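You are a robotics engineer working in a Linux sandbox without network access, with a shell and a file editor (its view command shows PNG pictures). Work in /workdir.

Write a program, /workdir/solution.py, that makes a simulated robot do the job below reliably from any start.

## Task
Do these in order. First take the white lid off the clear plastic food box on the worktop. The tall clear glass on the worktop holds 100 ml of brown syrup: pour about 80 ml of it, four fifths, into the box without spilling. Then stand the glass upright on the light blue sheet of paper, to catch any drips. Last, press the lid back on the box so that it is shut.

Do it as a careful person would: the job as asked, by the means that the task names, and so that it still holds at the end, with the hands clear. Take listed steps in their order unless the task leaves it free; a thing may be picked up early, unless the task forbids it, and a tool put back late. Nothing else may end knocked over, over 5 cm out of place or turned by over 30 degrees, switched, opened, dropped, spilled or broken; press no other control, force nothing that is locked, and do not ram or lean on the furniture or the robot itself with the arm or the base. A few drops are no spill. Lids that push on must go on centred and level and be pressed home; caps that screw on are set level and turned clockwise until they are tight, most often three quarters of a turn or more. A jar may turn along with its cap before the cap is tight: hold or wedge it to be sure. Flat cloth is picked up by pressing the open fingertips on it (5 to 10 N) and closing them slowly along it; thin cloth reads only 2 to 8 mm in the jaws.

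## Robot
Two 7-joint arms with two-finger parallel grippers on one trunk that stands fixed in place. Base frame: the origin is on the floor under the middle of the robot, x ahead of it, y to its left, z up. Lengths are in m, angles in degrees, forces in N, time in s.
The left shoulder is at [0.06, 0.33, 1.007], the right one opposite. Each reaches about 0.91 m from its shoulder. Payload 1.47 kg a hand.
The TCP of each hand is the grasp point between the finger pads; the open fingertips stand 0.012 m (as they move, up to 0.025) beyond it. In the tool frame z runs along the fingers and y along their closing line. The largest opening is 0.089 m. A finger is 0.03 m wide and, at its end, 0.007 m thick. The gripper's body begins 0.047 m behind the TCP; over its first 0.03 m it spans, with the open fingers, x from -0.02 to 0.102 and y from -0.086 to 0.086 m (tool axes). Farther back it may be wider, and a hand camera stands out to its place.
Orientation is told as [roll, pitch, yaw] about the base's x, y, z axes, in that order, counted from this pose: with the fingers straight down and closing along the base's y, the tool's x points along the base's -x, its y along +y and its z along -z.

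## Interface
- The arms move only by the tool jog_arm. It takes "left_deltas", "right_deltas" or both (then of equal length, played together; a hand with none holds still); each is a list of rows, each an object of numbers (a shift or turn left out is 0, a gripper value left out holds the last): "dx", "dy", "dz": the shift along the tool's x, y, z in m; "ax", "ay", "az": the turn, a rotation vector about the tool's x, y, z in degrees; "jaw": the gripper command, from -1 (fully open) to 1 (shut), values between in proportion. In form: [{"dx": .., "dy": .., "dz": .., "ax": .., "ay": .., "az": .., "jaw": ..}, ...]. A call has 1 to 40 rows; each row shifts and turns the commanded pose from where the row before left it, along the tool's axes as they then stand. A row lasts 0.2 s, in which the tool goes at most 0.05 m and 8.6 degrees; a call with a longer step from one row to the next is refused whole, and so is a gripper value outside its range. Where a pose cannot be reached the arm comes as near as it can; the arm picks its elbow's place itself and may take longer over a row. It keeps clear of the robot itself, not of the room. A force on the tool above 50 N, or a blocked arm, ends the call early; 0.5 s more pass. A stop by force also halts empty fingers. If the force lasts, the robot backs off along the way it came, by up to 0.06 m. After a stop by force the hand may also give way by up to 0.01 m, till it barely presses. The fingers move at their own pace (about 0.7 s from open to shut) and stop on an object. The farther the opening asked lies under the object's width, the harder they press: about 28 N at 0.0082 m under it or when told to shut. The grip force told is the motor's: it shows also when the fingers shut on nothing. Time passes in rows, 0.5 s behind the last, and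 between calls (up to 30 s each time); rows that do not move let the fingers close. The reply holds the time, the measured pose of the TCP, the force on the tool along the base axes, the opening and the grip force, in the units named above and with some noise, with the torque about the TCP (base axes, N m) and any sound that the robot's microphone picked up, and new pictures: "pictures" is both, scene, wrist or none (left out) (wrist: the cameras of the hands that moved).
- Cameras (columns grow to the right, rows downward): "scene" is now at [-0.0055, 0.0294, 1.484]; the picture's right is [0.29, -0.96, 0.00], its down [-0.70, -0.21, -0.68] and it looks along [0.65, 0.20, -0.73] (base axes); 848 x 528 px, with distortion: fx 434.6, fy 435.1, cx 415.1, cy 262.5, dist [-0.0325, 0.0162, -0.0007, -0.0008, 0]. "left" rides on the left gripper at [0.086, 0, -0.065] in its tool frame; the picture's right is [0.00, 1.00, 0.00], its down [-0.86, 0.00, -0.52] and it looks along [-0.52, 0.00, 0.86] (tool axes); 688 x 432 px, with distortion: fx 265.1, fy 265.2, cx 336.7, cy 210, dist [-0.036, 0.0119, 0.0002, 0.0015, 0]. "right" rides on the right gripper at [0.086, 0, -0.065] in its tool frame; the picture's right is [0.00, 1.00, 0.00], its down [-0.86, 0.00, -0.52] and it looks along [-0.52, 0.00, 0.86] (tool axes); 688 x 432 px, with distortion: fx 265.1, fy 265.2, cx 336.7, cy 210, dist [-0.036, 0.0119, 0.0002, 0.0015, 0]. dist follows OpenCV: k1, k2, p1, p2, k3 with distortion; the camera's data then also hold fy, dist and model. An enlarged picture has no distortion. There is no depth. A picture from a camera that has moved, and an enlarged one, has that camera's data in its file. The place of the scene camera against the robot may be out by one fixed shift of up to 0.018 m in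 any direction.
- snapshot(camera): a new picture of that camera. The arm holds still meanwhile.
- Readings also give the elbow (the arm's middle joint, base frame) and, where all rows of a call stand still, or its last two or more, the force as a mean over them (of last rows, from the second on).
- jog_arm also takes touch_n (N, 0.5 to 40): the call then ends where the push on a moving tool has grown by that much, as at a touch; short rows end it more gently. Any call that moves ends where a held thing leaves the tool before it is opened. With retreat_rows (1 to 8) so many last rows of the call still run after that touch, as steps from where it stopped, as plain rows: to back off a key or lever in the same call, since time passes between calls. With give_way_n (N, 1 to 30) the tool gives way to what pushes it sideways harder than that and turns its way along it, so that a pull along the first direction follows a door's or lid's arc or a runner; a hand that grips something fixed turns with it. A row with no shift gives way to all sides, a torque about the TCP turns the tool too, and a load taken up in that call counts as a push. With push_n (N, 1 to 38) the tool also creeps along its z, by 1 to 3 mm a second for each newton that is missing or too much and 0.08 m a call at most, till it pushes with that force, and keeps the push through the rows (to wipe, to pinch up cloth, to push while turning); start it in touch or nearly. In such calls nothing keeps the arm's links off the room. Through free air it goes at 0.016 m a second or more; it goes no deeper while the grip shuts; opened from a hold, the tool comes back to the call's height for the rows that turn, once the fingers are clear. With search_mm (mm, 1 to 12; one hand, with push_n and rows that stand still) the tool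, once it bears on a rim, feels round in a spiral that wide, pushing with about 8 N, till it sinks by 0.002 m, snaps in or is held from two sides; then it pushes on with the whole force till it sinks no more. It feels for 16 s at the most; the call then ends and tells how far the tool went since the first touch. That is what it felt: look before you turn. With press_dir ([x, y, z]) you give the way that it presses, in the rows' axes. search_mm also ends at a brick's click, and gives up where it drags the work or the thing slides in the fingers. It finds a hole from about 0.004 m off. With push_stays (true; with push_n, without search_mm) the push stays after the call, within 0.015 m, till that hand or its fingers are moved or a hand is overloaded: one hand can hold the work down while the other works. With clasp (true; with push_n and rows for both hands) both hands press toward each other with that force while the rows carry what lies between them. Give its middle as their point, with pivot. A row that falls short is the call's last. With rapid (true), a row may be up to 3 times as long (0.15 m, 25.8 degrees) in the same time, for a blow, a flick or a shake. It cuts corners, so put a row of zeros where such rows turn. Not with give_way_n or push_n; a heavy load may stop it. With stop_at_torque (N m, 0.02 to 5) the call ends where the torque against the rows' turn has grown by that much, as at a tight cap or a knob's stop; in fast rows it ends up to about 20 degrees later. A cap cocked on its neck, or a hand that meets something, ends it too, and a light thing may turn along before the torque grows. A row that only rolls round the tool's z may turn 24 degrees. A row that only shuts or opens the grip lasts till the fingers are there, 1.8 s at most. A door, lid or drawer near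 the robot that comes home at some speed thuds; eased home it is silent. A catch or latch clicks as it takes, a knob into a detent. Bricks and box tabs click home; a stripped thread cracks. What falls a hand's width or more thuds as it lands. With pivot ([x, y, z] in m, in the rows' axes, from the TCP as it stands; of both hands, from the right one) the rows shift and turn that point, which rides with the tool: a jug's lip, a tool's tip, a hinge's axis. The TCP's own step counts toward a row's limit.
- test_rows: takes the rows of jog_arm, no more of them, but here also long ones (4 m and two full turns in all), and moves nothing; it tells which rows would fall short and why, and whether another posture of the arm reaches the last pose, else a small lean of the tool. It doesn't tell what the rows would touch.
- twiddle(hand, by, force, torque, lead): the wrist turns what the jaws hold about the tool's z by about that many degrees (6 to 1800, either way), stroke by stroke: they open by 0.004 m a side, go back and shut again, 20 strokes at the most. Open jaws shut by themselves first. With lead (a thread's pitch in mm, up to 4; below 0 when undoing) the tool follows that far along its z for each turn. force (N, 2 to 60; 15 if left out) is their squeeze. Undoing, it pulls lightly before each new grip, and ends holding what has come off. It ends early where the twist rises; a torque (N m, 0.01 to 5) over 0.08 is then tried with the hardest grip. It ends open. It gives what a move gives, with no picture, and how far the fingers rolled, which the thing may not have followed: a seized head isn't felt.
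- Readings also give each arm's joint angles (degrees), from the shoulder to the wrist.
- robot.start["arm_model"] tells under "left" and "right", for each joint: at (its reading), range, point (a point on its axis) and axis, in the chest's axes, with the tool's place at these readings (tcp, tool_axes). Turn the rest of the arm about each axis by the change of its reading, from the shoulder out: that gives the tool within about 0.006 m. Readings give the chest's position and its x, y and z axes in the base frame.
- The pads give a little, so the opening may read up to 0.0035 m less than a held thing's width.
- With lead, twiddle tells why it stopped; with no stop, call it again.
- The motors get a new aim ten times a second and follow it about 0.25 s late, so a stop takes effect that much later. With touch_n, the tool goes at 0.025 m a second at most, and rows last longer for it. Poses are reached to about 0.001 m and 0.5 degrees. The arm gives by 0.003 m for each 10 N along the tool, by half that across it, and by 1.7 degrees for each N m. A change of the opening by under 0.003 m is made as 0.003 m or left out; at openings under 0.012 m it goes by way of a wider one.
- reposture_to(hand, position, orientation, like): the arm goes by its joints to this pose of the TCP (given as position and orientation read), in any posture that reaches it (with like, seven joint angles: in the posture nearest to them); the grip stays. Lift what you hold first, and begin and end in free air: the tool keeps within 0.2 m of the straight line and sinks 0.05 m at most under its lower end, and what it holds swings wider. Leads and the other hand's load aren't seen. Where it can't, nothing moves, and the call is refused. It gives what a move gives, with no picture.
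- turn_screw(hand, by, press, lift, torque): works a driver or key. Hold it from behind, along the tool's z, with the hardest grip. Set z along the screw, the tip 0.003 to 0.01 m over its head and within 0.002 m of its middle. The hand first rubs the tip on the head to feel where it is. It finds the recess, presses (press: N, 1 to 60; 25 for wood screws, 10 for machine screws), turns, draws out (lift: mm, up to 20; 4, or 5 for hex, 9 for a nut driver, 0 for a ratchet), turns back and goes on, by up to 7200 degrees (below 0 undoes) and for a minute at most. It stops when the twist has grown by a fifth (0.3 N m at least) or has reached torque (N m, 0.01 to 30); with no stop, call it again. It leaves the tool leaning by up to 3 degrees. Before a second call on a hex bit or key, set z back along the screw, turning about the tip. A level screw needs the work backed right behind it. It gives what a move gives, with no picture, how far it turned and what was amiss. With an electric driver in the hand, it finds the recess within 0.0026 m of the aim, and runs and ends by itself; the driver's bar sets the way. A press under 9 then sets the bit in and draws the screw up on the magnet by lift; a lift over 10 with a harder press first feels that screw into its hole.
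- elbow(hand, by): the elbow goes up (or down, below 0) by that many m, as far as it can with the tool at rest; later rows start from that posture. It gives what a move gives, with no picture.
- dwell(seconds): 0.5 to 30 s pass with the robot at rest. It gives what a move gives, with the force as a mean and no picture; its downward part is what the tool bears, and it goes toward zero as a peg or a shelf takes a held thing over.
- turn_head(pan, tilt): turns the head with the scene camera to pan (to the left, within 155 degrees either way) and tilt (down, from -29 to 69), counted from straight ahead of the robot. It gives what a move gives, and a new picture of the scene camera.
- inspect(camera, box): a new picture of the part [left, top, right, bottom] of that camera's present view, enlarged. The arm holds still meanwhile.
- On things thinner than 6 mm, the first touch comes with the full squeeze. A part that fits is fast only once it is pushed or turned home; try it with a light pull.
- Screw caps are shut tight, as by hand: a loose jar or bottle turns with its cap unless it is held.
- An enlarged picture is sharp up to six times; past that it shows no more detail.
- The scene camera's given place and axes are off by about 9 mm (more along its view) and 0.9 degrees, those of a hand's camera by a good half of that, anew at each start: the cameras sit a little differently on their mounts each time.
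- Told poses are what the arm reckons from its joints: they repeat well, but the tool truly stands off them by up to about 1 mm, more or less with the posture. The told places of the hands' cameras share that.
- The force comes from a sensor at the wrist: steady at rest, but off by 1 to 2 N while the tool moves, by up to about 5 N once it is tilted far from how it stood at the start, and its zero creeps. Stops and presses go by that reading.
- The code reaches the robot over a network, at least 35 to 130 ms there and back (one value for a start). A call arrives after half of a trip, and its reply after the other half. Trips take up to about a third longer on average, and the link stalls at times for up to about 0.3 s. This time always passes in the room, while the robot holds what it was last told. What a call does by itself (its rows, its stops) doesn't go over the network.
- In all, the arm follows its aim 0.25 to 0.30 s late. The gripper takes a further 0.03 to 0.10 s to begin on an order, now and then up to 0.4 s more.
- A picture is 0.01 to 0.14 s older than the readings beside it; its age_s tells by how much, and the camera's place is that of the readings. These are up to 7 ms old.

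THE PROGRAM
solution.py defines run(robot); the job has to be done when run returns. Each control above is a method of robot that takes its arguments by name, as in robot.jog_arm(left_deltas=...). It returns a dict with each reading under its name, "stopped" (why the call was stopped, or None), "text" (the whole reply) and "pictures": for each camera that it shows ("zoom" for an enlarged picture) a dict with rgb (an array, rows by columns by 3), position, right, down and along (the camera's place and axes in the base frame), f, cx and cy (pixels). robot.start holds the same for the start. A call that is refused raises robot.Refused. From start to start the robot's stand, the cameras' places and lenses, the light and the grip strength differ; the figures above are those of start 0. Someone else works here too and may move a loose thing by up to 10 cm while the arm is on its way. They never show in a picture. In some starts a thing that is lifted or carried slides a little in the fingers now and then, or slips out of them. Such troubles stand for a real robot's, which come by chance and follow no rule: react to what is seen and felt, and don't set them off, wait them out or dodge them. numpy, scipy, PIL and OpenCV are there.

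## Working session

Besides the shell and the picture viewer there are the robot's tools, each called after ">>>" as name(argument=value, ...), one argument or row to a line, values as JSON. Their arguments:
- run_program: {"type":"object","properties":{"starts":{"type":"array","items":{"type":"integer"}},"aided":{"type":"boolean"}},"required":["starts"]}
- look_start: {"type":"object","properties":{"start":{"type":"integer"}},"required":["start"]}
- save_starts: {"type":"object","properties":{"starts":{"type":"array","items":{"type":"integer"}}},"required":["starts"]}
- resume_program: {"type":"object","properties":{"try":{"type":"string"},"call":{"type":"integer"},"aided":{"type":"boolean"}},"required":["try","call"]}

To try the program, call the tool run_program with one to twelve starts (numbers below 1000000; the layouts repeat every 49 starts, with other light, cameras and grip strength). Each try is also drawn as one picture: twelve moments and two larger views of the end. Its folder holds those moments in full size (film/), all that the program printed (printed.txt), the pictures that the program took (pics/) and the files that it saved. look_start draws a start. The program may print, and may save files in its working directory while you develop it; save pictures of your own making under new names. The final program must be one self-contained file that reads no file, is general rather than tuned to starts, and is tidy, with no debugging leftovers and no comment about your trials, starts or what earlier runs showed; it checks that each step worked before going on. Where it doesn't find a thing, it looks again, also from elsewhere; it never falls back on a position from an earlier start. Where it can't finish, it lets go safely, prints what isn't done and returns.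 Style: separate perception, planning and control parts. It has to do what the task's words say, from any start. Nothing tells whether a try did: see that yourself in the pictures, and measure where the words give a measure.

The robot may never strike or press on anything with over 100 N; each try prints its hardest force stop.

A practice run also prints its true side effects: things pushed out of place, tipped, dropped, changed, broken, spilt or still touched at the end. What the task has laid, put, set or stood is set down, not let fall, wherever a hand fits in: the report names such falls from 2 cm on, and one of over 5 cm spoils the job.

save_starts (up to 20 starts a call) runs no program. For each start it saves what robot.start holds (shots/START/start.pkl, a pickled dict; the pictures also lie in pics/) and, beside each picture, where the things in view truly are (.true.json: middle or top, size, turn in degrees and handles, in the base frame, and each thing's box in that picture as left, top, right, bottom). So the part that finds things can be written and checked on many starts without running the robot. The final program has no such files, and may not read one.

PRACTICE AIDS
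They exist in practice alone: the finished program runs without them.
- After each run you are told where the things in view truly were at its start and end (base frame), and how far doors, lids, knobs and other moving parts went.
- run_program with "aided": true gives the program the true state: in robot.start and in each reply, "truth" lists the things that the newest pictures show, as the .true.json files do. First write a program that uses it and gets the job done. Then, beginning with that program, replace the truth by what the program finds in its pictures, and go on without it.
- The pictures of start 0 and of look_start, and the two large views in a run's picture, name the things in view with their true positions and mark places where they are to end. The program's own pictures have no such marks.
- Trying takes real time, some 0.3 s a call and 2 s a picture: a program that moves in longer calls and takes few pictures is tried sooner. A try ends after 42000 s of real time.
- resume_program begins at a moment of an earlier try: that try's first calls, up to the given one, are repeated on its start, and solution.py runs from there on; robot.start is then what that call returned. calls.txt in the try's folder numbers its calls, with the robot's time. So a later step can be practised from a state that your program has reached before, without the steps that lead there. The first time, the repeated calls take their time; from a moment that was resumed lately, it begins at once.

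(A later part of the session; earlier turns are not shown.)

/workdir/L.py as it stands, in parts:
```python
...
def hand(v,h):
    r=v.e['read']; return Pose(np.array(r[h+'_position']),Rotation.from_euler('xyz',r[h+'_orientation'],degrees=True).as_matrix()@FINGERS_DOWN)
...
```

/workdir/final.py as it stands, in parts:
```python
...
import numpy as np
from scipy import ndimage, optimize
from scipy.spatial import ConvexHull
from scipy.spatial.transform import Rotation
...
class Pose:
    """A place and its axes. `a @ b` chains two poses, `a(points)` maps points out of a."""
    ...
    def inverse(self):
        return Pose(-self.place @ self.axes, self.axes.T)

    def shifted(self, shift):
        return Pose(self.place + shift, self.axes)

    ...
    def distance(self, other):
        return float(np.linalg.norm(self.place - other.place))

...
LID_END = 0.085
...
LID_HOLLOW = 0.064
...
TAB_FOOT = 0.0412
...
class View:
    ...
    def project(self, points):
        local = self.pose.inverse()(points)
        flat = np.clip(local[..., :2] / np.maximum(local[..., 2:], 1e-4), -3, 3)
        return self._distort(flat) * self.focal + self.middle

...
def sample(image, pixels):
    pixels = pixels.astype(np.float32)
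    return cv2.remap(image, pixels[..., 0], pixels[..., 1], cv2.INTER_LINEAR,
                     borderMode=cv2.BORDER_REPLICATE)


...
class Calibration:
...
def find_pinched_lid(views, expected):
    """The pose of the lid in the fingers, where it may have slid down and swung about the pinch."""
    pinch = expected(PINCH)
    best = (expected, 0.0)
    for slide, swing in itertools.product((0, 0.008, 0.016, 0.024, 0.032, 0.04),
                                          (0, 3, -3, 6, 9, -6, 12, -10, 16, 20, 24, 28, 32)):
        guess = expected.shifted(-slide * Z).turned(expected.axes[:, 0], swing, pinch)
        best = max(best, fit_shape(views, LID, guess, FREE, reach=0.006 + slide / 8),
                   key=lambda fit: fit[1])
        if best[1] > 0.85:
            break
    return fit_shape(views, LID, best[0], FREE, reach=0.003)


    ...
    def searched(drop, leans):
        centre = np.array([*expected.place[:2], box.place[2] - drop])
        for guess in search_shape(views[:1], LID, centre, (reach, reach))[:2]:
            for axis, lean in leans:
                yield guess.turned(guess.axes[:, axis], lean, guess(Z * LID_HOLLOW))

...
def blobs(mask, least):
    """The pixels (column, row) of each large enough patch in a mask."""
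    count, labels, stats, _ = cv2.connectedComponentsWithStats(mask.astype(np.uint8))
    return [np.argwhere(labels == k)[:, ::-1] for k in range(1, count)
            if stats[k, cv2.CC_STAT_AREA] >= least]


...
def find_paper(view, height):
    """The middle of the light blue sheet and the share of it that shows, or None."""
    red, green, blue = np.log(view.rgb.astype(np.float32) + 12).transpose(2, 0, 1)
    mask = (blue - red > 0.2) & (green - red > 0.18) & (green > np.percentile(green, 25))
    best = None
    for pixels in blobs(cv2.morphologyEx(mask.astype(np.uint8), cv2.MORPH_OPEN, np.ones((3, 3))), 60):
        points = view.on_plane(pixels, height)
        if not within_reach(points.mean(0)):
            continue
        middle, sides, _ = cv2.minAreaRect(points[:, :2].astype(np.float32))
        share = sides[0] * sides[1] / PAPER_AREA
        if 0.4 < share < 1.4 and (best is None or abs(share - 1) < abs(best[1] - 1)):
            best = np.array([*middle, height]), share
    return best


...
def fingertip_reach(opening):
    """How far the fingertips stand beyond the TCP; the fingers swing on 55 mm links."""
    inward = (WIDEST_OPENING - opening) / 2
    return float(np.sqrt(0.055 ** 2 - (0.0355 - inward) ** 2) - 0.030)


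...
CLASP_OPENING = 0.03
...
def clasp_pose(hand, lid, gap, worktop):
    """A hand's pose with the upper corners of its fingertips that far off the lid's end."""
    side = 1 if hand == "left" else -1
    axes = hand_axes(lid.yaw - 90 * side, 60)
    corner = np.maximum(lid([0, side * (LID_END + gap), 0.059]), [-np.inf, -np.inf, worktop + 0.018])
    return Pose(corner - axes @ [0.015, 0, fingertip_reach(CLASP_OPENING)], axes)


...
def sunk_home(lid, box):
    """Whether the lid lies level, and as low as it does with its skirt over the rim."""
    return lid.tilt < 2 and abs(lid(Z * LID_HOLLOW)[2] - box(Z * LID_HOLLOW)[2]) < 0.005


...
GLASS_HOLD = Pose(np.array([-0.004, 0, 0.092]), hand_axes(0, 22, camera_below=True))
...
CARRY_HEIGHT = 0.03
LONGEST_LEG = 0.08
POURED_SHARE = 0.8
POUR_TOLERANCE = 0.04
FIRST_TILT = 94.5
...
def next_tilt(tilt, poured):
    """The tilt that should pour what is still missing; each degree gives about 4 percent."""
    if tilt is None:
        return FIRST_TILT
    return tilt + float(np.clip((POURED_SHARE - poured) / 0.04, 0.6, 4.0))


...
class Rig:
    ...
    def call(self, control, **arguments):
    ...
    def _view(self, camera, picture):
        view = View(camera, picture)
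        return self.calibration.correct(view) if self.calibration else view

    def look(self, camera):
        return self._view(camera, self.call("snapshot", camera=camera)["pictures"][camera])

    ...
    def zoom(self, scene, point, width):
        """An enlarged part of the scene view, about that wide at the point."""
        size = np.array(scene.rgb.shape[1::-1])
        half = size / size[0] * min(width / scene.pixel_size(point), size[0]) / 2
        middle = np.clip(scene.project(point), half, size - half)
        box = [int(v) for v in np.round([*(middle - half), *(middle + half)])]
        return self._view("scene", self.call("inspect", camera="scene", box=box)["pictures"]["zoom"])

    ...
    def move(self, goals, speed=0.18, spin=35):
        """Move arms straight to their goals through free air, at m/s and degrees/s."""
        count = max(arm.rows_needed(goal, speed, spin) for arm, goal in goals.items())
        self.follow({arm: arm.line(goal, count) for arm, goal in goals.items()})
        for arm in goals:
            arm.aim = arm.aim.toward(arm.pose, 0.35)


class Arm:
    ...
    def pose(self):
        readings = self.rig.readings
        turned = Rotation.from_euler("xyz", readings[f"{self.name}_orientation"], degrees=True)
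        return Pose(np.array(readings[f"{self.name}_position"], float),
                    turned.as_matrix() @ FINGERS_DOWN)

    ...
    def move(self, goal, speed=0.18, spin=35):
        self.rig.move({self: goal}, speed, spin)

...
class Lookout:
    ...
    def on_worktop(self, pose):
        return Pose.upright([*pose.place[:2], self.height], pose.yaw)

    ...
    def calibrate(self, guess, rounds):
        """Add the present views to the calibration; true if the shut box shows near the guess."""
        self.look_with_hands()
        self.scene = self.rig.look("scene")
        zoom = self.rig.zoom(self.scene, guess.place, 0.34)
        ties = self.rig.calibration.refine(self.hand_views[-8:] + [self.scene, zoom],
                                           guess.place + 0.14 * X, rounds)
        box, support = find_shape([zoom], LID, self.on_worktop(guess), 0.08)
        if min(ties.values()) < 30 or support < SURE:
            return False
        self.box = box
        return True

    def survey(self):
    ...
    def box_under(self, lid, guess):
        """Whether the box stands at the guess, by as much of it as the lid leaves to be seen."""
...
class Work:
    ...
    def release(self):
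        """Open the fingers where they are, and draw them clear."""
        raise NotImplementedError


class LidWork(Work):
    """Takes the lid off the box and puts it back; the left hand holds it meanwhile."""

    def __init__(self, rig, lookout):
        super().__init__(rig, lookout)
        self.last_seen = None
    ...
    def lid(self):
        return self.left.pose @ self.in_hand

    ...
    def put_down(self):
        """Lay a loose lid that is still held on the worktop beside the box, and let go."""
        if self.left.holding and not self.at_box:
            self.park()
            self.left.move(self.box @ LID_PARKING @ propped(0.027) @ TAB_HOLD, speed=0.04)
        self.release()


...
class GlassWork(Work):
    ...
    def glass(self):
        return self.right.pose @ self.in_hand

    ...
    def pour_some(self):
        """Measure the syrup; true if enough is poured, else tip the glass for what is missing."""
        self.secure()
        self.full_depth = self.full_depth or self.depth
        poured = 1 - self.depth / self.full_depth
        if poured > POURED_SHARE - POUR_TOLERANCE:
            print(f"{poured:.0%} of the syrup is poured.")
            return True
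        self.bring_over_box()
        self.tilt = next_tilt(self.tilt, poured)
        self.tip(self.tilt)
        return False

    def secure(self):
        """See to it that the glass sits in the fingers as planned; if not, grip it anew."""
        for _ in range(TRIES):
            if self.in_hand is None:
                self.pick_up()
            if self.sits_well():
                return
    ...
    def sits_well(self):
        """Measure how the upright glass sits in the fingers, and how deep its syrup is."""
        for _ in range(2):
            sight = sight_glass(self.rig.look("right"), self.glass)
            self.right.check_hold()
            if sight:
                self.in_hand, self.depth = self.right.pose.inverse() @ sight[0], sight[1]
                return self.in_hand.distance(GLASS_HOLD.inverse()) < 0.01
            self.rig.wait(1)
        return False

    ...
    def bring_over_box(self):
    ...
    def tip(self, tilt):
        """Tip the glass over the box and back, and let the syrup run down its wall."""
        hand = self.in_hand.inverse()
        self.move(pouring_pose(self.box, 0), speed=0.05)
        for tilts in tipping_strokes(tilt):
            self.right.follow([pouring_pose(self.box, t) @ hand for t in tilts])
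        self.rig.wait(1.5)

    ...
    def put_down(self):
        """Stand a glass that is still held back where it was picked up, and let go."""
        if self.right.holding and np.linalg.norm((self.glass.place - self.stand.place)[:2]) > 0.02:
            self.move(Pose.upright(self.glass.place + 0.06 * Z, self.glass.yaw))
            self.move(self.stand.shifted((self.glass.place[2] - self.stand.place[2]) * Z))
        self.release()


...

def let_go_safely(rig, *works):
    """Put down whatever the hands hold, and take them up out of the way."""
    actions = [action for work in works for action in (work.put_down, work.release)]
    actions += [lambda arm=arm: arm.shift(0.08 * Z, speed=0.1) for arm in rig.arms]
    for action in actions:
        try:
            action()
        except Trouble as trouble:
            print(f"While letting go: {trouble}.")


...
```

```bash
cd /workdir && awk '/grip<pick_up jog4/{f=1} f' runs/034_start42/trace.txt | grep -v "^  pic" | cut -c1-200 | head -120
```

```text
t=67.2 grip<pick_up jog4 R [568.0, -123.0, 1035.0] e [-0.2, 0.2, -0.1] 0.1 F [-0.6, -0.5, -4.8] gap 0.0615 J [3, -5, 6, 132, 94, 47, 60] 
    sight_glass -> (P[569.3, -119.4, 944.2] y60.1 t0.1, 0.0386) 0.0s
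    find_shape -> (P[415.5, 100.6, 913.4] y0.0 t0.0, 0.9840) 0.0s
      TRUE tall glass [0.57, -0.12, 1.064] -90.0 0
t=68.7 move<carry jog3 R [568.0, -124.0, 1080.0] e [0.0, -0.6, -0.4] 0.1 F [-0.7, -0.7, -4.7] gap 0.0615 J [2, -9, 6, 129, 88, 47, 68] 
    sight_glass -> (P[569.7, -119.7, 989.0] y60.0 t0.1, 0.0388) 0.0s
      TRUE tall glass [0.532, -0.054, 1.063] -89.0 0
t=70.2 move<carry jog4 R [530.0, -58.0, 1080.0] e [0.4, 0.6, -0.3] 0.1 F [-0.7, -1.0, -4.6] gap 0.0612 J [7, -12, 11, 132, 92, 42, 69] 
    sight_glass -> (P[532.2, -54.0, 988.0] y63.4 t0.1, 0.0386) 0.0s
      TRUE tall glass [0.495, 0.011, 1.064] -86.0 0
t=71.7 move<carry jog4 R [493.0, 6.0, 1081.0] e [0.5, -0.0, 0.2] 0.4 F [-0.3, -0.8, -4.6] gap 0.0612 J [12, -13, 17, 132, 97, 37, 69] 
    sight_glass -> (P[494.3, 10.9, 989.5] y66.3 t0.2, 0.0383) 0.0s
      TRUE tall glass [0.456, 0.076, 1.064] -83.0 0
t=73.3 move<carry jog4 R [455.0, 72.0, 1081.0] e [-0.4, 0.6, 0.3] 0.2 F [-0.3, -1.0, -4.7] gap 0.0612 J [16, -11, 23, 130, 101, 31, 68] 
    sight_glass -> (P[456.0, 76.3, 989.7] y70.0 t0.2, 0.0383) 0.0s
    find_shape -> (P[415.5, 101.0, 913.4] y0.0 t0.0, 0.9600) 0.0s
t=74.4 move<tip jog1 R [456.0, 72.0, 1081.0] e [0.4, 0.5, -0.0] 0.2 F [-0.5, -0.8, -4.5] gap 0.0612 J [16, -11, 23, 130, 101, 31, 68] 
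      TRUE tall glass [0.502, 0.059, 1.058] -94.0 56
t=76.6 tip<pour_some jog8 R [488.0, 59.0, 1067.0] e [0.8, -0.5, -0.2] 0.4 F [-1.0, -0.7, -4.7] gap 0.0612 J [7, -8, 33, 130, 150, 24, -28] 
t=82.8 tip<pour_some jog28 R [488.0, 59.0, 1066.0] e [0.4, -0.6, -0.7] 0.3 F [-1.0, -0.8, -3.9] gap 0.0612 J [8, -8, 33, 130, 150, 24, -29] 
      TRUE tall glass [0.456, 0.076, 1.065] -83.0 0
t=85.0 tip<pour_some jog8 R [455.0, 72.0, 1081.0] e [-0.4, 0.2, 0.3] 0.2 F [-0.6, -0.9, -3.2] gap 0.0612 J [18, -11, 21, 130, 102, 31, 68] 
t=87.1 tip<pour_some dwe0 R [455.0, 72.0, 1082.0] e   F [-0.4, -1.0, -3.4] gap 0.0612 J [18, -11, 21, 130, 102, 31, 68] 
    sight_glass -> (P[456.5, 76.3, 989.7] y69.9 t0.2, 0.0085) 0.0s
    sight_glass -> (P[456.6, 76.4, 989.8] y69.9 t0.2, 0.0085) 0.0s
      TRUE tall glass [0.479, 0.001, 1.065] -88.0 0
t=88.9 move<carry jog4 R [477.0, -3.0, 1082.0] e [-0.6, -0.2, -0.5] 0.1 F [-0.4, -0.9, -3.4] gap 0.0612 J [11, -17, 18, 136, 98, 36, 69] 
    sight_glass -> (P[479.7, 1.6, 990.3] y64.9 t0.2, 0.0086) 0.0s
      TRUE tall glass [0.502, -0.072, 1.062] -94.0 1
t=90.5 move<carry jog4 R [500.0, -76.0, 1083.0] e [-0.2, -0.6, -0.4] 0.3 F [-0.6, -0.6, -3.5] gap 0.0609 J [7, -20, 11, 139, 95, 40, 70] 
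    sight_glass -> (P[503.5, -70.4, 986.1] y59.8 t0.3, 0.0094) 0.0s
      TRUE tall glass [0.526, -0.148, 1.063] -99.0 1
t=92.0 move<carry jog4 R [524.0, -152.0, 1089.0] e [0.7, -0.4, -0.5] 0.2 F [-0.7, -0.7, -3.5] gap 0.0612 J [2, -21, 5, 140, 89, 45, 71] 
    sight_glass -> (P[528.3, -143.3, 986.3] y55.1 t0.2, 0.0099) 0.0s
      TRUE tall glass [0.526, -0.149, 1.123] -99.0 1
t=93.4 move<put_down jog3 R [524.0, -152.0, 1149.0] e [-0.1, -0.5, 0.4] 0.1 F [-0.5, -0.8, -3.8] gap 0.0612 J [1, -24, 5, 134, 81, 46, 83] 
      TRUE tall glass [0.569, -0.124, 1.123] -94.0 1
t=94.6 move<put_down jog3 R [567.0, -128.0, 1148.0] e [0.7, 0.6, -0.8] 0.3 F [-0.5, -0.9, -3.2] gap 0.0612 J [2, -13, 5, 124, 79, 50, 81] 
      TRUE tall glass [0.569, -0.124, 1.028] -94.0 1
t=103.2 release<put_down jog40 R [567.0, -128.0, 1054.0] e [0.5, 0.3, 0.1] 0.3 F [-0.4, -0.9, -3.4] gap 0.0612 J [3, -7, 5, 131, 90, 47, 64] 
      TRUE tall glass [0.569, -0.124, 0.99] -94.0 1
t=107.5 release<put_down jog22 R [567.0, -127.0, 1015.0] e [0.1, 0.7, 14.5] 0.3 F [-0.2, -0.6, -3.2] gap 0.0612 J [4, -4, 5, 132, 95, 47, 57] stopped in row 19 (right hand): the force on the tool chan
t=108.5 release<put_down jog1 R [567.0, -127.0, 1015.0] e [0.0, 0.0, 0.1] 0.0 F [-0.5, -0.9, -0.3] gap 0.0887 J [4, -4, 5, 132, 95, 47, 57] 
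t=110.2 release<put_down jog5 R [517.0, -213.0, 1015.0] e [-0.8, 0.5, -0.4] 0.1 F [-0.3, -0.7, -0.5] gap 0.0887 J [-3, -13, -3, 143, 85, 58, 57] 
t=111.0 grip<pick_up jog1 R [508.0, -227.0, 1005.0] e [-0.5, 0.1, -0.2] 0.5 F [-0.6, -0.9, -0.4] gap 0.0887 J [-4, -13, -5, 144, 85, 60, 54] 
    sight_glass -> (P[568.8, -122.5, 914.0] y60.2 t0.0, 0.0084) 0.0s
t=112.1 grip<pick_up jog2 R [528.0, -196.0, 1005.0] e [1.0, -0.3, 0.0] 0.3 F [-0.6, -0.8, -0.5] gap 0.0887 J [-2, -10, -2, 141, 88, 56, 55] 
    sight_glass -> (P[569.2, -121.9, 913.9] y60.2 t0.0, 0.0083) 0.0s
t=113.3 grip<pick_up jog2 R [537.0, -178.0, 1005.0] e [-0.7, -0.2, -0.1] 0.3 F [-0.5, -0.9, -0.4] gap 0.0887 J [0, -9, 0, 140, 91, 54, 55] 
t=115.1 grip<pick_up jog6 R [567.0, -125.0, 1006.0] e [-0.1, 0.3, 0.2] 0.4 F [-0.3, -1.0, -0.3] gap 0.0887 J [4, -2, 4, 133, 97, 48, 54] 
t=116.9 grip<pick_up jog1 R [567.0, -125.0, 1006.0] e [0.2, -0.1, 0.3] 0.3 F [0.0, -1.0, -0.3] gap 0.0609 J [4, -2, 4, 133, 97, 48, 54] 
      TRUE tall glass [0.569, -0.121, 0.994] -94.0 0
t=118.3 grip<pick_up jog4 R [567.0, -126.0, 1035.0] e [0.0, -0.4, -0.1] 0.2 F [-0.4, -0.7, -3.7] gap 0.0615 J [4, -5, 4, 132, 94, 48, 60] 
    sight_glass -> None 0.0s
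t=120.0 sits_well<secure dwe0 R [567.0, -126.0, 1036.0] e   F [-0.4, -0.6, -3.6] gap 0.0615 J [4, -5, 4, 132, 94, 48, 60] 
    sight_glass -> None 0.0s
t=121.7 sits_well<secure dwe0 R [567.0, -126.0, 1036.0] e   F [-0.4, -0.9, -3.7] gap 0.0615 J [4, -5, 4, 132, 94, 48, 60] 
      TRUE tall glass [0.57, -0.12, 0.989] -94.0 0
t=123.2 release<put_down jog19 R [568.0, -125.0, 1031.0] e [0.2, -0.4, 40.4] 0.4 F [-0.5, -0.6, -3.1] gap 0.0615 J [4, -5, 4, 132, 94, 48, 59] stopped in row 5 (right hand): the force on the tool chan
t=124.2 release<put_down jog1 R [568.0, -125.0, 1031.0] e [0.0, 0.0, 0.2] 0.1 F [-0.5, -0.5, -0.4] gap 0.0887 J [4, -5, 4, 132, 94, 48, 59] 
t=125.8 release<put_down jog5 R [517.0, -212.0, 1031.0] e [-1.4, -0.2, -0.1] 0.0 F [-0.5, -0.6, -0.4] gap 0.0887 J [-3, -15, -4, 142, 84, 58, 59] 
t=126.8 grip<pick_up jog2 R [508.0, -229.0, 1006.0] e [-0.2, -0.4, 0.6] 0.2 F [-0.3, -0.7, -0.3] gap 0.0887 J [-4, -14, -6, 144, 84, 60, 54] 
    sight_glass -> (P[570.0, -118.8, 913.8] y60.2 t0.0, 0.0084) 0.0s
t=128.1 grip<pick_up jog2 R [528.0, -192.0, 1006.0] e [0.3, 0.0, 0.1] 0.3 F [-0.4, -0.9, -0.5] gap 0.0887 J [-1, -10, -2, 141, 89, 55, 54] 
    sight_glass -> (P[569.8, -119.5, 914.1] y60.2 t0.0, 0.0081) 0.0s
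t=129.3 grip<pick_up jog2 R [538.0, -175.0, 1006.0] e [0.2, -0.0, 0.3] 0.2 F [-0.3, -0.9, -0.2] gap 0.0887 J [1, -8, 0, 139, 91, 53, 54] 
t=130.9 grip<pick_up jog5 R [567.0, -123.0, 1005.0] e [-0.8, -0.1, -0.5] 0.5 F [-0.5, -0.7, -0.3] gap 0.0887 J [5, -2, 4, 132, 97, 47, 55] 
t=132.1 grip<pick_up jog1 R [567.0, -123.0, 1005.0] e [-0.4, -0.2, 0.1] 0.2 F [-0.6, -0.8, 0.3] gap 0.0609 J [5, -2, 4, 132, 97, 47, 55] 
      TRUE tall glass [0.57, -0.12, 1.019] -94.0 0
t=133.6 grip<pick_up jog4 R [568.0, -123.0, 1035.0] e [0.1, -0.0, 0.2] 0.2 F [-0.3, -0.6, -3.7] gap 0.0609 J [5, -5, 4, 131, 93, 47, 61] 
    sight_glass -> (P[569.5, -119.0, 943.9] y60.3 t0.4, 0.0085) 0.0s
      TRUE tall glass [0.559, -0.17, 1.043] -99.0 0
t=134.9 move<carry jog3 R [557.0, -174.0, 1060.0] e [0.1, -0.8, -0.6] 0.2 F [-0.7, -0.5, -3.4] gap 0.0609 J [2, -12, 1, 135, 90, 47, 65] 
    sight_glass -> (P[559.2, -169.8, 968.2] y55.0 t0.3, 0.0086) 0.0s
      TRUE tall glass [0.549, -0.22, 1.069] -104.0 0
t=136.2 move<carry jog3 R [547.0, -224.0, 1085.0] e [-0.1, -0.0, 0.3] 0.3 F [-0.8, -0.7, -3.4] gap 0.0609 J [-1, -19, -2, 138, 85, 47, 70] 
    sight_glass -> (P[549.4, -220.0, 993.5] y49.8 t0.2, 0.0086) 0.0s
    find_paper -> ([736.7, -119.2, 913.4], 1.0131) 0.0s
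    find_paper -> ([734.8, -119.8, 913.4], 1.0070) 0.0s
      TRUE tall glass [0.611, -0.186, 1.052] -104.0 0
t=138.2 move<carry jog4 R [609.0, -190.0, 1068.0] e [0.1, 0.6, 0.0] 0.1 F [-0.8, -0.7, -3.6] gap 0.0609 J [2, -6, 2, 127, 91, 42, 67] 
    sight_glass -> (P[611.6, -186.0, 977.2] y49.8 t0.2, 0.0080) 0.0s
      TRUE tall glass [0.673, -0.154, 1.035] -104.0 0
t=139.7 move<carry jog4 R [670.0, -157.0, 1052.0] e [0.2, 0.3, 0.2] 0.2 F [-1.0, -0.9, -3.1] gap 0.0609 J [4, 7, 4, 115, 94, 39, 66] 
    sight_glass -> (P[673.2, -153.2, 960.1] y49.8 t0.2, 0.0080) 0.0s
      TRUE tall glass [0.734, -0.12, 1.019] -104.0 1
t=141.3 move<carry jog4 R [732.0, -123.0, 1036.0] e [-0.3, 0.7, 0.7] 0.4 F [-0.6, -0.7, -3.2] gap 0.0609 J [6, 20, 5, 100, 94, 35, 67] 
    sight_glass -> (P[735.2, -118.3, 944.0] y49.9 t0.4, 0.0083) 0.0s
    find_paper -> ([736.2, -119.5, 913.4], 1.0149) 0.0s
    find_paper -> ([736.0, -106.5, 913.4], 0.7686) 0.0s
      TRUE tall glass [0.733, -0.121, 1.0] -104.0 1
t=142.7 move<take_to_paper jog2 R [731.0, -124.0, 1016.0] e [-0.8, -0.3, -0.7] 0.3 F [-0.7, -0.7, -3.4] gap 0.0609 J [6, 22, 5, 101, 96, 36, 64] 
      TRUE tall glass [0.734, -0.121, 0.99] -104.0 1
t=144.8 release<take_to_paper jog12 R [731.0, -124.0, 1006.0] e [0.2, -0.2, 15.7] 0.3 F [-0.3, -0.5, -1.7] gap 0.0609 J [6, 23, 5, 101, 97, 36, 62] stopped in row 8 (right hand): the force on the tool
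t=145.8 release<take_to_paper jog1 R [731.0, -124.0, 1006.0] e [0.0, 0.0, 0.2] 0.0 F [-0.7, -0.6, -0.2] gap 0.0884 J [6, 23, 5, 101, 97, 36, 62] 
t=147.5 release<take_to_paper jog5 R [667.0, -201.0, 1006.0] e [-0.2, -0.6, 0.9] 0.1 F [-0.5, -0.6, -0.4] gap 0.0884 J [-1, 10, 2, 118, 97, 45, 57] 
    find_paper -> ([736.5, -119.1, 913.4], 0.9998) 0.0s
    find_paper -> ([734.8, -119.9, 913.4], 1.0067) 0.0s
    sight_glass -> (P[735.2, -119.6, 914.1] y49.9 t0.0, 0.0085) 0.0s
t=149.2 leave<stand_on_paper jog4 R [627.0, -261.0, 1126.0] e [-0.0, 0.2, 0.4] 0.6 F [-0.5, -0.6, -0.2] gap 0.0884 J [-6, -5, -2, 119, 79, 53, 76] 
    find_pinched_lid -> (P[414.3, 316.5, 914.4] y0.2 t0.3, 0.9800) 0.0s
      TRUE lid [0.414, 0.316, 1.011] -90.0 0
t=150.8 carry<lift jog4 L [414.0, 422.0, 996.0] e [-0.4, 0.7, 0.5] 0.1 F [-0.5, -0.1, -0.7] gap 0.05 J [-35, 8, -8, 116, 43, 105, -142] 
    find_pinched_lid -> (P[413.9, 316.9, 951.9] y0.2 t0.2, 0.9400) 0.0s
    find_shape -> (P[415.5, 100.6, 913.4] y0.0 t0.0, 0.9920) 0.0s
      TRUE lid [0.41, 0.112, 1.023] -90.0 11
t=153.1 carry<nest jog7 L [412.0, 214.0, 992.0] e [-0.3, -0.5, 0.2] 0.2 F [-0.2, -0.3, -0.5] gap 0.05 J [-22, -9, 3, 143, 66, 89, -144] 
    find_pinched_lid -> (P[417.3, 103.8, 964.6] y0.5 t11.3, 0.9400) 0.0s
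    box_under P[415.5, 100.6, 913.4] y0.0 t0.0 -> (P[415.3, 101.0, 913.4] y0.0 t0.0, 0.9315)
t=154.2 nest<seat jog1 L [412.0, 215.0, 992.0] e [0.1, -0.5, -0.0] 0.1 F [-0.1, -0.2, -0.7] gap 0.05 J [-22, -9, 3, 143, 66, 89, -144] 
      TRUE lid [0.422, 0.094, 0.977] -90.0 0
      TRUE food box [0.421, 0.094, 0.944] -90.0 0
t=160.1 nest<seat jog26 L [422.0, 200.0, 961.0] e [0.1, 1.2, 0.5] 0.1 F [-0.9, -0.3, -0.4] gap 0.05 J [-19, -8, 7, 141, 62, 80, -134] 
    find_pinched_lid -> (P[421.9, 94.9, 917.0] y0.0 t0.4, 0.9801) 0.0s
    sunk_home -> True 0.0s
    box_under P[421.9, 94.9, 913.4] y0.0 t0.0 -> (P[421.6, 94.8, 913.4] y-0.1 t0.0, 1.0000)
t=161.3 release<seat jog1 L [422.0, 200.0, 961.0] e [0.0, 1.2, 0.4] 0.2 F [-0.3, -0.3, 0.0] gap 0.0639 J [-19, -8, 7, 141, 62, 80, -134] 
t=162.8 release<seat jog4 L [422.0, 250.0, 961.0] e [0.1, 1.3, -0.1] 0.2 F [-0.1, -0.1, -0.4] gap 0.0639 J [-22, -5, 2, 138, 57, 84, -137] 
t=163.8 release<seat jog2 L [422.0, 249.0, 1021.0] e [-0.1, 0.4, 0.1] 0.1 F [0.0, -0.5, -0.3] gap 0.0639 J [-22, -11, 2, 135, 56, 90, -129] 
    find_loose_lid -> (P[421.4, 94.2, 914.8] y-0.2 t0.3, 0.9183) 0.1s
```

View /workdir/runs/034_start42/film.png

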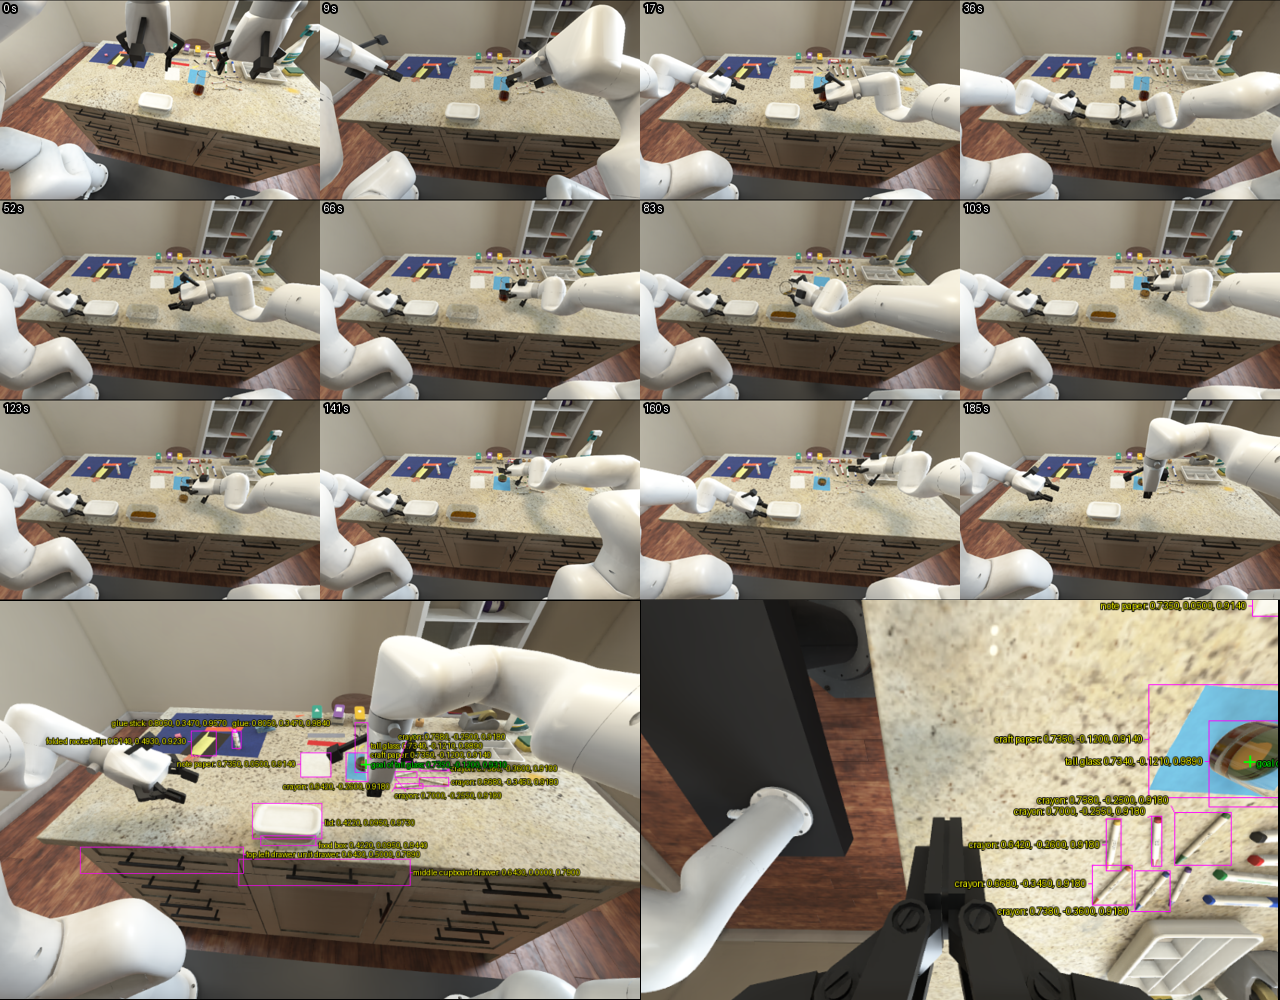

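```bash
cd /workdir && python - <<'EOF'
p='src/j_glass.py'
s=open(p).read()
s=s.replace('''        self.bring_over_box()
        self.tilt = next_tilt(self.tilt, poured)
        self.tip(self.tilt)
        return False

    def secure(self):
        """See to it that the glass sits in the fingers as planned; if not, grip it anew."""
''','''        self.bring_over_box()
        if self.in_hand.distance(GLASS_HOLD.inverse()) > POURING_PLAY:
            self.put_down()
        else:
            self.tilt = next_tilt(self.tilt, poured)
            self.tip(self.tilt)
        return False

    def secure(self):
        """See to it that the glass is held and shows in the fingers; if not, grip it anew."""
''')
s=s.replace('''        """Measure how the upright glass sits in the fingers, and how deep its syrup is."""
''','''        """Measure the upright glass in the fingers and its syrup; false if it has slid out of view."""
''')
s=s.replace('''                return self.in_hand.distance(GLASS_HOLD.inverse()) < 0.01
''','''                return True
''')
open(p,'w').write(s)
p='src/f_plan.py'
s=open(p).read()
s=s.replace("LONGEST_LEG = 0.08\n","LONGEST_LEG = 0.08\nPOURING_PLAY = 0.01\n")
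open(p,'w').write(s)
EOF
./build.sh; awk 'length>100{print FILENAME": "FNR": "length}' final.py; sed -n 1,45p faults.py; grep -n "^# =====" -B3 final.py | head -90
```

```text
final.py: 254: 104
final.py: 471: 107
final.py: 575: 101
final.py: 678: 101
final.py: 710: 102
final.py: 810: 101
final.py: 817: 103
final.py: 940: 101
final.py: 1204: 103
final.py: 1409: 102
final.py: 1465: 101
final.py: 1513: 101
final.py: 1573: 103
_F0=dict(name='',n=0)
_init=Rig.__init__
def _init2(self,robot):
    k=np.array(list(robot.start['right_position'])+list(robot.start['left_position']))
    _F0['name']=min(_TABLE.items(),key=lambda kv:np.abs(k-kv[0]).sum())[1]; _w('FAULT',_F0['name']); print('FAULT',_F0['name'])
    _init(self,robot)
Rig.__init__=_init2
def _has(name): return name in _F0['name'].split('+')
def _once(name):
    if _has(name) and not _F0.get(name):
        _F0[name]=True; _w('INJECT',name); return True
def _drop(arm,wide):
    w=arm.held_width; arm.set_opening(wide); arm.set_opening(0); arm.held_width=w; arm.check_hold()
_tip=GlassWork.tip
def _tip2(self,tilt):
    global POURED_SHARE
    _F0['tipped']=True
    if _has('pour'): _tip(self,tilt)
    else: POURED_SHARE=-.1
    if _once('abortglass'): raise Trouble('injected')
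GlassWork.tip=_tip2
_sw=GlassWork.sits_well
def _sw2(self):
    r=_sw(self)
    if _F0.get('tipped') and _once('regrip'): return False
    return r
GlassWork.sits_well=_sw2
_bo=GlassWork.bring_over_box
def _bo2(self):
    if _once('dropglass'):
        self.right.set_opening(0.07); self.right.held_width=0.09; self.right.check_hold()
    if _once('boxoff2'): self.lookout.box=self.box.shifted([0.05,-0.08,0])
    _bo(self)
GlassWork.bring_over_box=_bo2
_gg=GlassWork.go_over_glass
def _gg2(self):
    _gg(self)
    if _once('glassoff'):
        self.stand=self.stand.shifted([-0.03,-0.09,0])
GlassWork.go_over_glass=_gg2
_hover=LidWork.hover
def _hover2(self):
    _hover(self)
    if _once('boxoff'): self.lookout.box=self.box.shifted([0.04,0.09,0])
LidWork.hover=_hover2
23-    """What a hand held has left its fingers."""
24-
25-
26:# ======================================================================================
27-# Geometry
28:# ======================================================================================
--
93-        return float(np.degrees(np.arccos(np.clip(self.axes[2, 2], -1, 1))))
94-
95-
96:# ======================================================================================
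97-# The things
98:# ======================================================================================
--
151-PAPER_AREA = 0.152 * 0.114
152-
153-
154:# ======================================================================================
155-# Perception: cameras and their calibration
156:# ======================================================================================
--
381-            view.pose = pose
382-
383-
384:# ======================================================================================
385-# Perception: fitting outlines
386:# ======================================================================================
--
580-    return best
581-
582-
583:# ======================================================================================
584-# Perception: syrup, glass and paper
585:# ======================================================================================
--
718-    return best
719-
720-
721:# ======================================================================================
722-# Planning: the poses that do the job
723:# ======================================================================================
--
891-    return tilt + float(np.clip((POURED_SHARE - poured) / 0.04, 0.6, 4.0))
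892-
893-
894:# ======================================================================================
895-# Control: arms and cameras
896:# ======================================================================================
--
1082-        self.aim = self.pose
1083-
1084-
1085:# ======================================================================================
1086-# Control: looking for things
1087:# ======================================================================================
--
1208-        return None
1209-
1210-
1211:# ======================================================================================
1212-# Control: the lid
1213:# ======================================================================================
--
1505-        self.release()
1506-
1507-
1508:# ======================================================================================
1509-# Control: the glass
1510:# ======================================================================================
--
1701-        self.release()
1702-
1703-
1704:# ======================================================================================
1705-# Control: the job
1706:# ======================================================================================
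```

```bash
cd /workdir && awk 'length>100{print FILENAME": "FNR": "$0}' src/*.py
```

```text
src/c_cam.py: 101:     points = points[(miss < 0.015) & (points[:, 2] > 0.4) & (points[:, 2] < first.pose.place[2] - 0.15)]
src/d_outline.py: 88:             trust = clear / size ** 2 / (1 + ((miss - slope @ change) / np.maximum(scale, size)) ** 2) ** 2
src/d_outline.py: 192:                                  searched(TAB_FOOT / 2, list(itertools.product((0, 1), (20, -20))))):
src/e_glass.py: 96:     profile = np.median(sample(syrup, view.project(glass(wall + levels[:, None, None] * Z))), axis=0)
src/e_glass.py: 128:     for pixels in blobs(cv2.morphologyEx(mask.astype(np.uint8), cv2.MORPH_OPEN, np.ones((3, 3))), 60):
src/f_plan.py: 90:     corner = np.maximum(lid([0, side * (LID_END + gap), 0.059]), [-np.inf, -np.inf, worktop + 0.018])
src/f_plan.py: 97:     return Pose(lid(Z * (LID_HOLLOW + gap)) - axes @ [-0.015, 0, fingertip_reach(CLASP_OPENING)], axes)
src/g_arm.py: 47:         return self._view("scene", self.call("inspect", camera="scene", box=box)["pictures"]["zoom"])
src/h_look.py: 120:             views = [self.rig.zoom(self.scene, expected(Z * LID_HOLLOW), width), self.rig.look("left")]
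src/i_lid.py: 201:         self.left.move(clasp_pose("left", self.last_seen, 0.01, self.lookout.height).shifted(0.1 * Z))
src/i_lid.py: 257:         return sunk_home(lid, self.box) and self.lookout.box_under(lid, self.lookout.on_worktop(lid))
src/j_glass.py: 8:     """Pours from the glass and stands it down, with the right hand. stand is where it last stood."""
src/j_glass.py: 68:         """Measure the upright glass in the fingers and its syrup; false if it has slid out of view."""
```

```bash
cd /workdir && python - <<'EOF'
def sub(p,a,b):
    s=open('src/'+p).read()
    assert s.count(a)==1,(p,a,s.count(a))
    open('src/'+p,'w').write(s.replace(a,b))
sub('c_cam.py','''    points = points[(miss < 0.015) & (points[:, 2] > 0.4) & (points[:, 2] < first.pose.place[2] - 0.15)]
''','''    plausible = (points[:, 2] > 0.4) & (points[:, 2] < first.pose.place[2] - 0.15)
    points = points[plausible & (miss < 0.015)]
''')
sub('d_outline.py','''            trust = clear / size ** 2 / (1 + ((miss - slope @ change) / np.maximum(scale, size)) ** 2) ** 2
''','''            left_over = (miss - slope @ change) / np.maximum(scale, size)
            trust = clear / size ** 2 / (1 + left_over ** 2) ** 2
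''')
sub('d_outline.py','''    best = (expected, 0.0)
    for guess in itertools.chain([expected], searched(TAB_FOOT, [(0, 0)]),
                                 searched(0, [(0, 0), (0, 7), (0, -7), (1, 7), (1, -7)]), leaning,
                                 searched(TAB_FOOT / 2, list(itertools.product((0, 1), (20, -20))))):
''','''    on_worktop = searched(TAB_FOOT, [(0, 0)])
    on_box = searched(0, [(0, 0), (0, 7), (0, -7), (1, 7), (1, -7)])
    askew = searched(TAB_FOOT / 2, [(0, 20), (0, -20), (1, 20), (1, -20)])
    best = (expected, 0.0)
    for guess in itertools.chain([expected], on_worktop, on_box, leaning, askew):
''')
sub('e_glass.py','''    profile = np.median(sample(syrup, view.project(glass(wall + levels[:, None, None] * Z))), axis=0)
''','''    pixels = view.project(glass(wall + levels[:, None, None] * Z))
    profile = np.median(sample(syrup, pixels), axis=0)
''')
sub('e_glass.py','''    best = None
    for pixels in blobs(cv2.morphologyEx(mask.astype(np.uint8), cv2.MORPH_OPEN, np.ones((3, 3))), 60):
''','''    mask = cv2.morphologyEx(mask.astype(np.uint8), cv2.MORPH_OPEN, np.ones((3, 3)))
    best = None
    for pixels in blobs(mask, 60):
''')
sub('f_plan.py','''    corner = np.maximum(lid([0, side * (LID_END + gap), 0.059]), [-np.inf, -np.inf, worktop + 0.018])
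''','''    corner = lid([0, side * (LID_END + gap), 0.059])
    corner[2] = max(corner[2], worktop + 0.018)
''')
sub('f_plan.py','''    return Pose(lid(Z * (LID_HOLLOW + gap)) - axes @ [-0.015, 0, fingertip_reach(CLASP_OPENING)], axes)
''','''    corner = lid(Z * (LID_HOLLOW + gap))
    return Pose(corner - axes @ [-0.015, 0, fingertip_reach(CLASP_OPENING)], axes)
''')
sub('g_arm.py','''        return self._view("scene", self.call("inspect", camera="scene", box=box)["pictures"]["zoom"])
''','''        reply = self.call("inspect", camera="scene", box=box)
        return self._view("scene", reply["pictures"]["zoom"])
''')
sub('h_look.py','''            views = [self.rig.zoom(self.scene, expected(Z * LID_HOLLOW), width), self.rig.look("left")]
''','''            views = [self.rig.zoom(self.scene, expected(Z * LID_HOLLOW), width),
                     self.rig.look("left")]
''')
sub('i_lid.py','''        self.left.move(clasp_pose("left", self.last_seen, 0.01, self.lookout.height).shifted(0.1 * Z))
''','''        beside = clasp_pose("left", self.last_seen, 0.01, self.lookout.height)
        self.left.move(beside.shifted(0.1 * Z))
''')
sub('i_lid.py','''        return sunk_home(lid, self.box) and self.lookout.box_under(lid, self.lookout.on_worktop(lid))
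''','''        below = self.lookout.on_worktop(lid)
        return sunk_home(lid, self.box) and self.lookout.box_under(lid, below)
''')
sub('i_lid.py','''# Control: the lid
''','''# Control: handling a thing
''')
sub('i_lid.py','''        raise NotImplementedError


class LidWork''','''        raise NotImplementedError


# ======================================================================================
# Control: the lid
# ======================================================================================

class LidWork''')
sub('j_glass.py','''    """Pours from the glass and stands it down, with the right hand. stand is where it last stood."""
''','''    """The right hand pours from the glass and stands it down. stand is where it last stood."""
''')
sub('j_glass.py','''        """Measure the upright glass in the fingers and its syrup; false if it has slid out of view."""
''','''        """Measure the upright glass in the fingers and its syrup; false if it has slid too far."""
''')
sub('j_glass.py','''            if sight:
                self.in_hand, self.depth''','''            if sight and sight[0].distance(self.glass) < 0.025:
                self.in_hand, self.depth''')
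EOF
./build.sh; awk 'length>100{print FILENAME": "FNR": "$0}' final.py
python - <<'EOF'
import ast,re,collections
src=open('/workdir/final.py').read()
t=ast.parse(src)
names=[]
for n in ast.walk(t):
    if isinstance(n,(ast.FunctionDef,ast.ClassDef)): names.append(n.name)
for n in t.body:
    if isinstance(n,ast.Assign):
        for x in ast.walk(n.targets[0]):
            if isinstance(x,ast.Name): names.append(x.id)
    if isinstance(n,(ast.Import,ast.ImportFrom)): names+= [a.asname or a.name for a in n.names]
for n in set(names):
    if len(re.findall(r'\b'+re.escape(n)+r'\b',src))<2: print('unused',n)
# unused locals / args
for f in ast.walk(t):
    if isinstance(f,ast.FunctionDef):
        st={x.id for x in ast.walk(f) if isinstance(x,ast.Name) and isinstance(x.ctx,ast.Store)}|{a.arg for a in f.args.args}
        ld={x.id for x in ast.walk(f) if isinstance(x,ast.Name) and isinstance(x.ctx,ast.Load)}
        u=st-ld-{'_','self'}
        if u: print(f.name,u)
# undefined globals
import symtable,builtins
import final
def walk(s):
    for y in s.get_symbols():
        if y.is_global() and y.is_referenced() and not hasattr(final,y.get_name()) and not hasattr(builtins,y.get_name()): print('undefined',y.get_name())
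    for c in s.get_children(): walk(c)
walk(symtable.symtable(src,'f','exec'))
EOF
grep -n "#" final.py | grep -v "=====" | cut -c1-140
```

```text
unused __matmul__
unused __call__
unused optimize
27:# Geometry
97:# The things
99:# Box and lid share one frame: its origin is under the middle of the shut box, and y runs
100:# along the long sides. The glass's origin is the middle of its foot.
155:# Perception: cameras and their calibration
386:# Perception: fitting outlines
587:# Perception: syrup, glass and paper
727:# Planning: the poses that do the job
732:# Joint angles that tell the arms which posture to take, for each kind of work.
760:# The lid is wider than the jaws open, so the left hand takes it by the edges of a tab, with
761:# the upper corners of its fingertips. The right hand holds the box's other end and tips it
762:# down, which peels the lid off. Poses here are in the frame of box and lid.
798:# A lid that lies too low to be pinched is clasped by its ends, between both hands' fingertips.
855:# The right hand takes the glass from the side with its camera below, which then watches the
856:# syrup. The glass's frame has x pointing away from the hand; it pours toward its y.
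902:# Control: arms and cameras
1094:# Control: looking for things
1221:# Control: handling a thing
1253:# Control: the lid
1524:# Control: the glass
1720:# Control: the job
```

```bash
cd /workdir && python - <<'EOF'
def sub(p,a,b):
    s=open('src/'+p).read()
    assert s.count(a)==1,(p,a,s.count(a))
    open('src/'+p,'w').write(s.replace(a,b))
sub('a_head.py','from scipy import ndimage, optimize','from scipy import ndimage')
sub('a_head.py','from scipy.spatial import ConvexHull','from scipy.spatial import ConvexHull, QhullError')
sub('k_run.py','''def let_go_safely(rig''','''FAILURES = (Trouble, np.linalg.LinAlgError, QhullError, cv2.error)


def let_go_safely(rig''')
s=open('src/k_run.py').read().replace('except Trouble as trouble','except FAILURES as trouble'); open('src/k_run.py','w').write(s)
EOF
./build.sh && cp final.py solution.py && python -c "import solution" && tail -40 solution.py && sed -n 1524,1610p solution.py
```

```text
            self.move(self.stand.shifted((self.glass.place[2] - self.stand.place[2]) * Z))
        self.release()


# ======================================================================================
# Control: the job
# ======================================================================================

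FAILURES = (Trouble, np.linalg.LinAlgError, QhullError, cv2.error)


def let_go_safely(rig, *works):
    """Put down whatever the hands hold, and take them up out of the way."""
    actions = [action for work in works for action in (work.put_down, work.release)]
    actions += [lambda arm=arm: arm.shift(0.08 * Z, speed=0.1) for arm in rig.arms]
    for action in actions:
        try:
            action()
        except FAILURES as trouble:
            print(f"While letting go: {trouble}.")


def run(robot):
    rig = Rig(robot)
    lookout = Lookout(rig)
    lid, glass = LidWork(rig, lookout), GlassWork(rig, lookout)
    steps = [("take the lid off the box", [lookout.survey, glass.clear_way_to_box, lid.take_off]),
             ("pour the syrup into the box", [glass.pour]),
             ("stand the glass on the paper", [glass.stand_on_paper]),
             ("press the lid back on", [lid.put_on])]
    for done, (_, actions) in enumerate(steps):
        try:
            for action in actions:
                action()
        except FAILURES as trouble:
            print(f"Stopped: {trouble}.")
            let_go_safely(rig, glass, lid)
            print("Not done: " + "; ".join(name for name, _ in steps[done:]) + ".")
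            return
    print("All steps are done.")
# Control: the glass
# ======================================================================================

class GlassWork(Work):
    """The right hand pours from the glass and stands it down. stand is where it last stood."""

    def __init__(self, rig, lookout):
        super().__init__(rig, lookout)
        self.stand = None
        self.depth = self.full_depth = None
        self.tilt = None

    @property
    def glass(self):
        return self.right.pose @ self.in_hand

    def clear_way_to_box(self):
        self.persist(self.move_aside, "the glass could not be moved out of the way")

    def pour(self):
        self.persist(self.pour_some, "too little of the syrup would pour")

    def stand_on_paper(self):
        self.persist(self.take_to_paper, "the glass could not be stood on the blue paper")
        self.leave()

    def move_aside(self):
        """Stand the glass farther back if it is where the right hand has to go for the box."""
        spot = self.lookout.glass_spot()
        aside = None if spot is None else out_of_the_way(spot, self.box)
        if aside is not None:
            self.secure()
            self.carry(Pose.upright(aside + CARRY_HEIGHT * Z, PICK_AZIMUTH))
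            self.release()
            self.leave()
        return True

    def pour_some(self):
        """Measure the syrup; true if enough is poured, else tip the glass for what is missing."""
        self.secure()
        self.full_depth = self.full_depth or self.depth
        poured = 1 - self.depth / self.full_depth
        if poured > POURED_SHARE - POUR_TOLERANCE:
            print(f"{poured:.0%} of the syrup is poured.")
            return True
        self.bring_over_box()
        if self.in_hand.distance(GLASS_HOLD.inverse()) > POURING_PLAY:
            self.put_down()
        else:
            self.tilt = next_tilt(self.tilt, poured)
            self.tip(self.tilt)
        return False

    def secure(self):
        """See to it that the glass is held and shows in the fingers; if not, grip it anew."""
        for _ in range(TRIES):
            if self.in_hand is None:
                self.pick_up()
            if self.sits_well():
                return
            self.put_down()
        raise Trouble("the glass does not stay in the fingers")

    def sits_well(self):
        """Measure the upright glass in the fingers and its syrup; false if it has slid too far."""
        for _ in range(2):
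            sight = sight_glass(self.rig.look("right"), self.glass)
            self.right.check_hold()
            if sight and sight[0].distance(self.glass) < 0.025:
                self.in_hand, self.depth = self.right.pose.inverse() @ sight[0], sight[1]
                return True
            self.rig.wait(1)
        return False

    def pick_up(self):
        for _ in range(2 * TRIES):
            if self.stand is None or self.right.aim.distance(self.stand @ GLASS_HOLD) > 0.15:
                self.go_over_glass()
            if self.grip():
                return
            self.right.set_opening(WIDEST_OPENING)
            self.right.move(self.stand @ GLASS_STANDOFF, speed=0.1)
            self.stand = None
        raise Trouble("the glass could not be picked up")

    def go_over_glass(self):
        """Find the glass from well above the things, where the hand also has room to roll over."""
```

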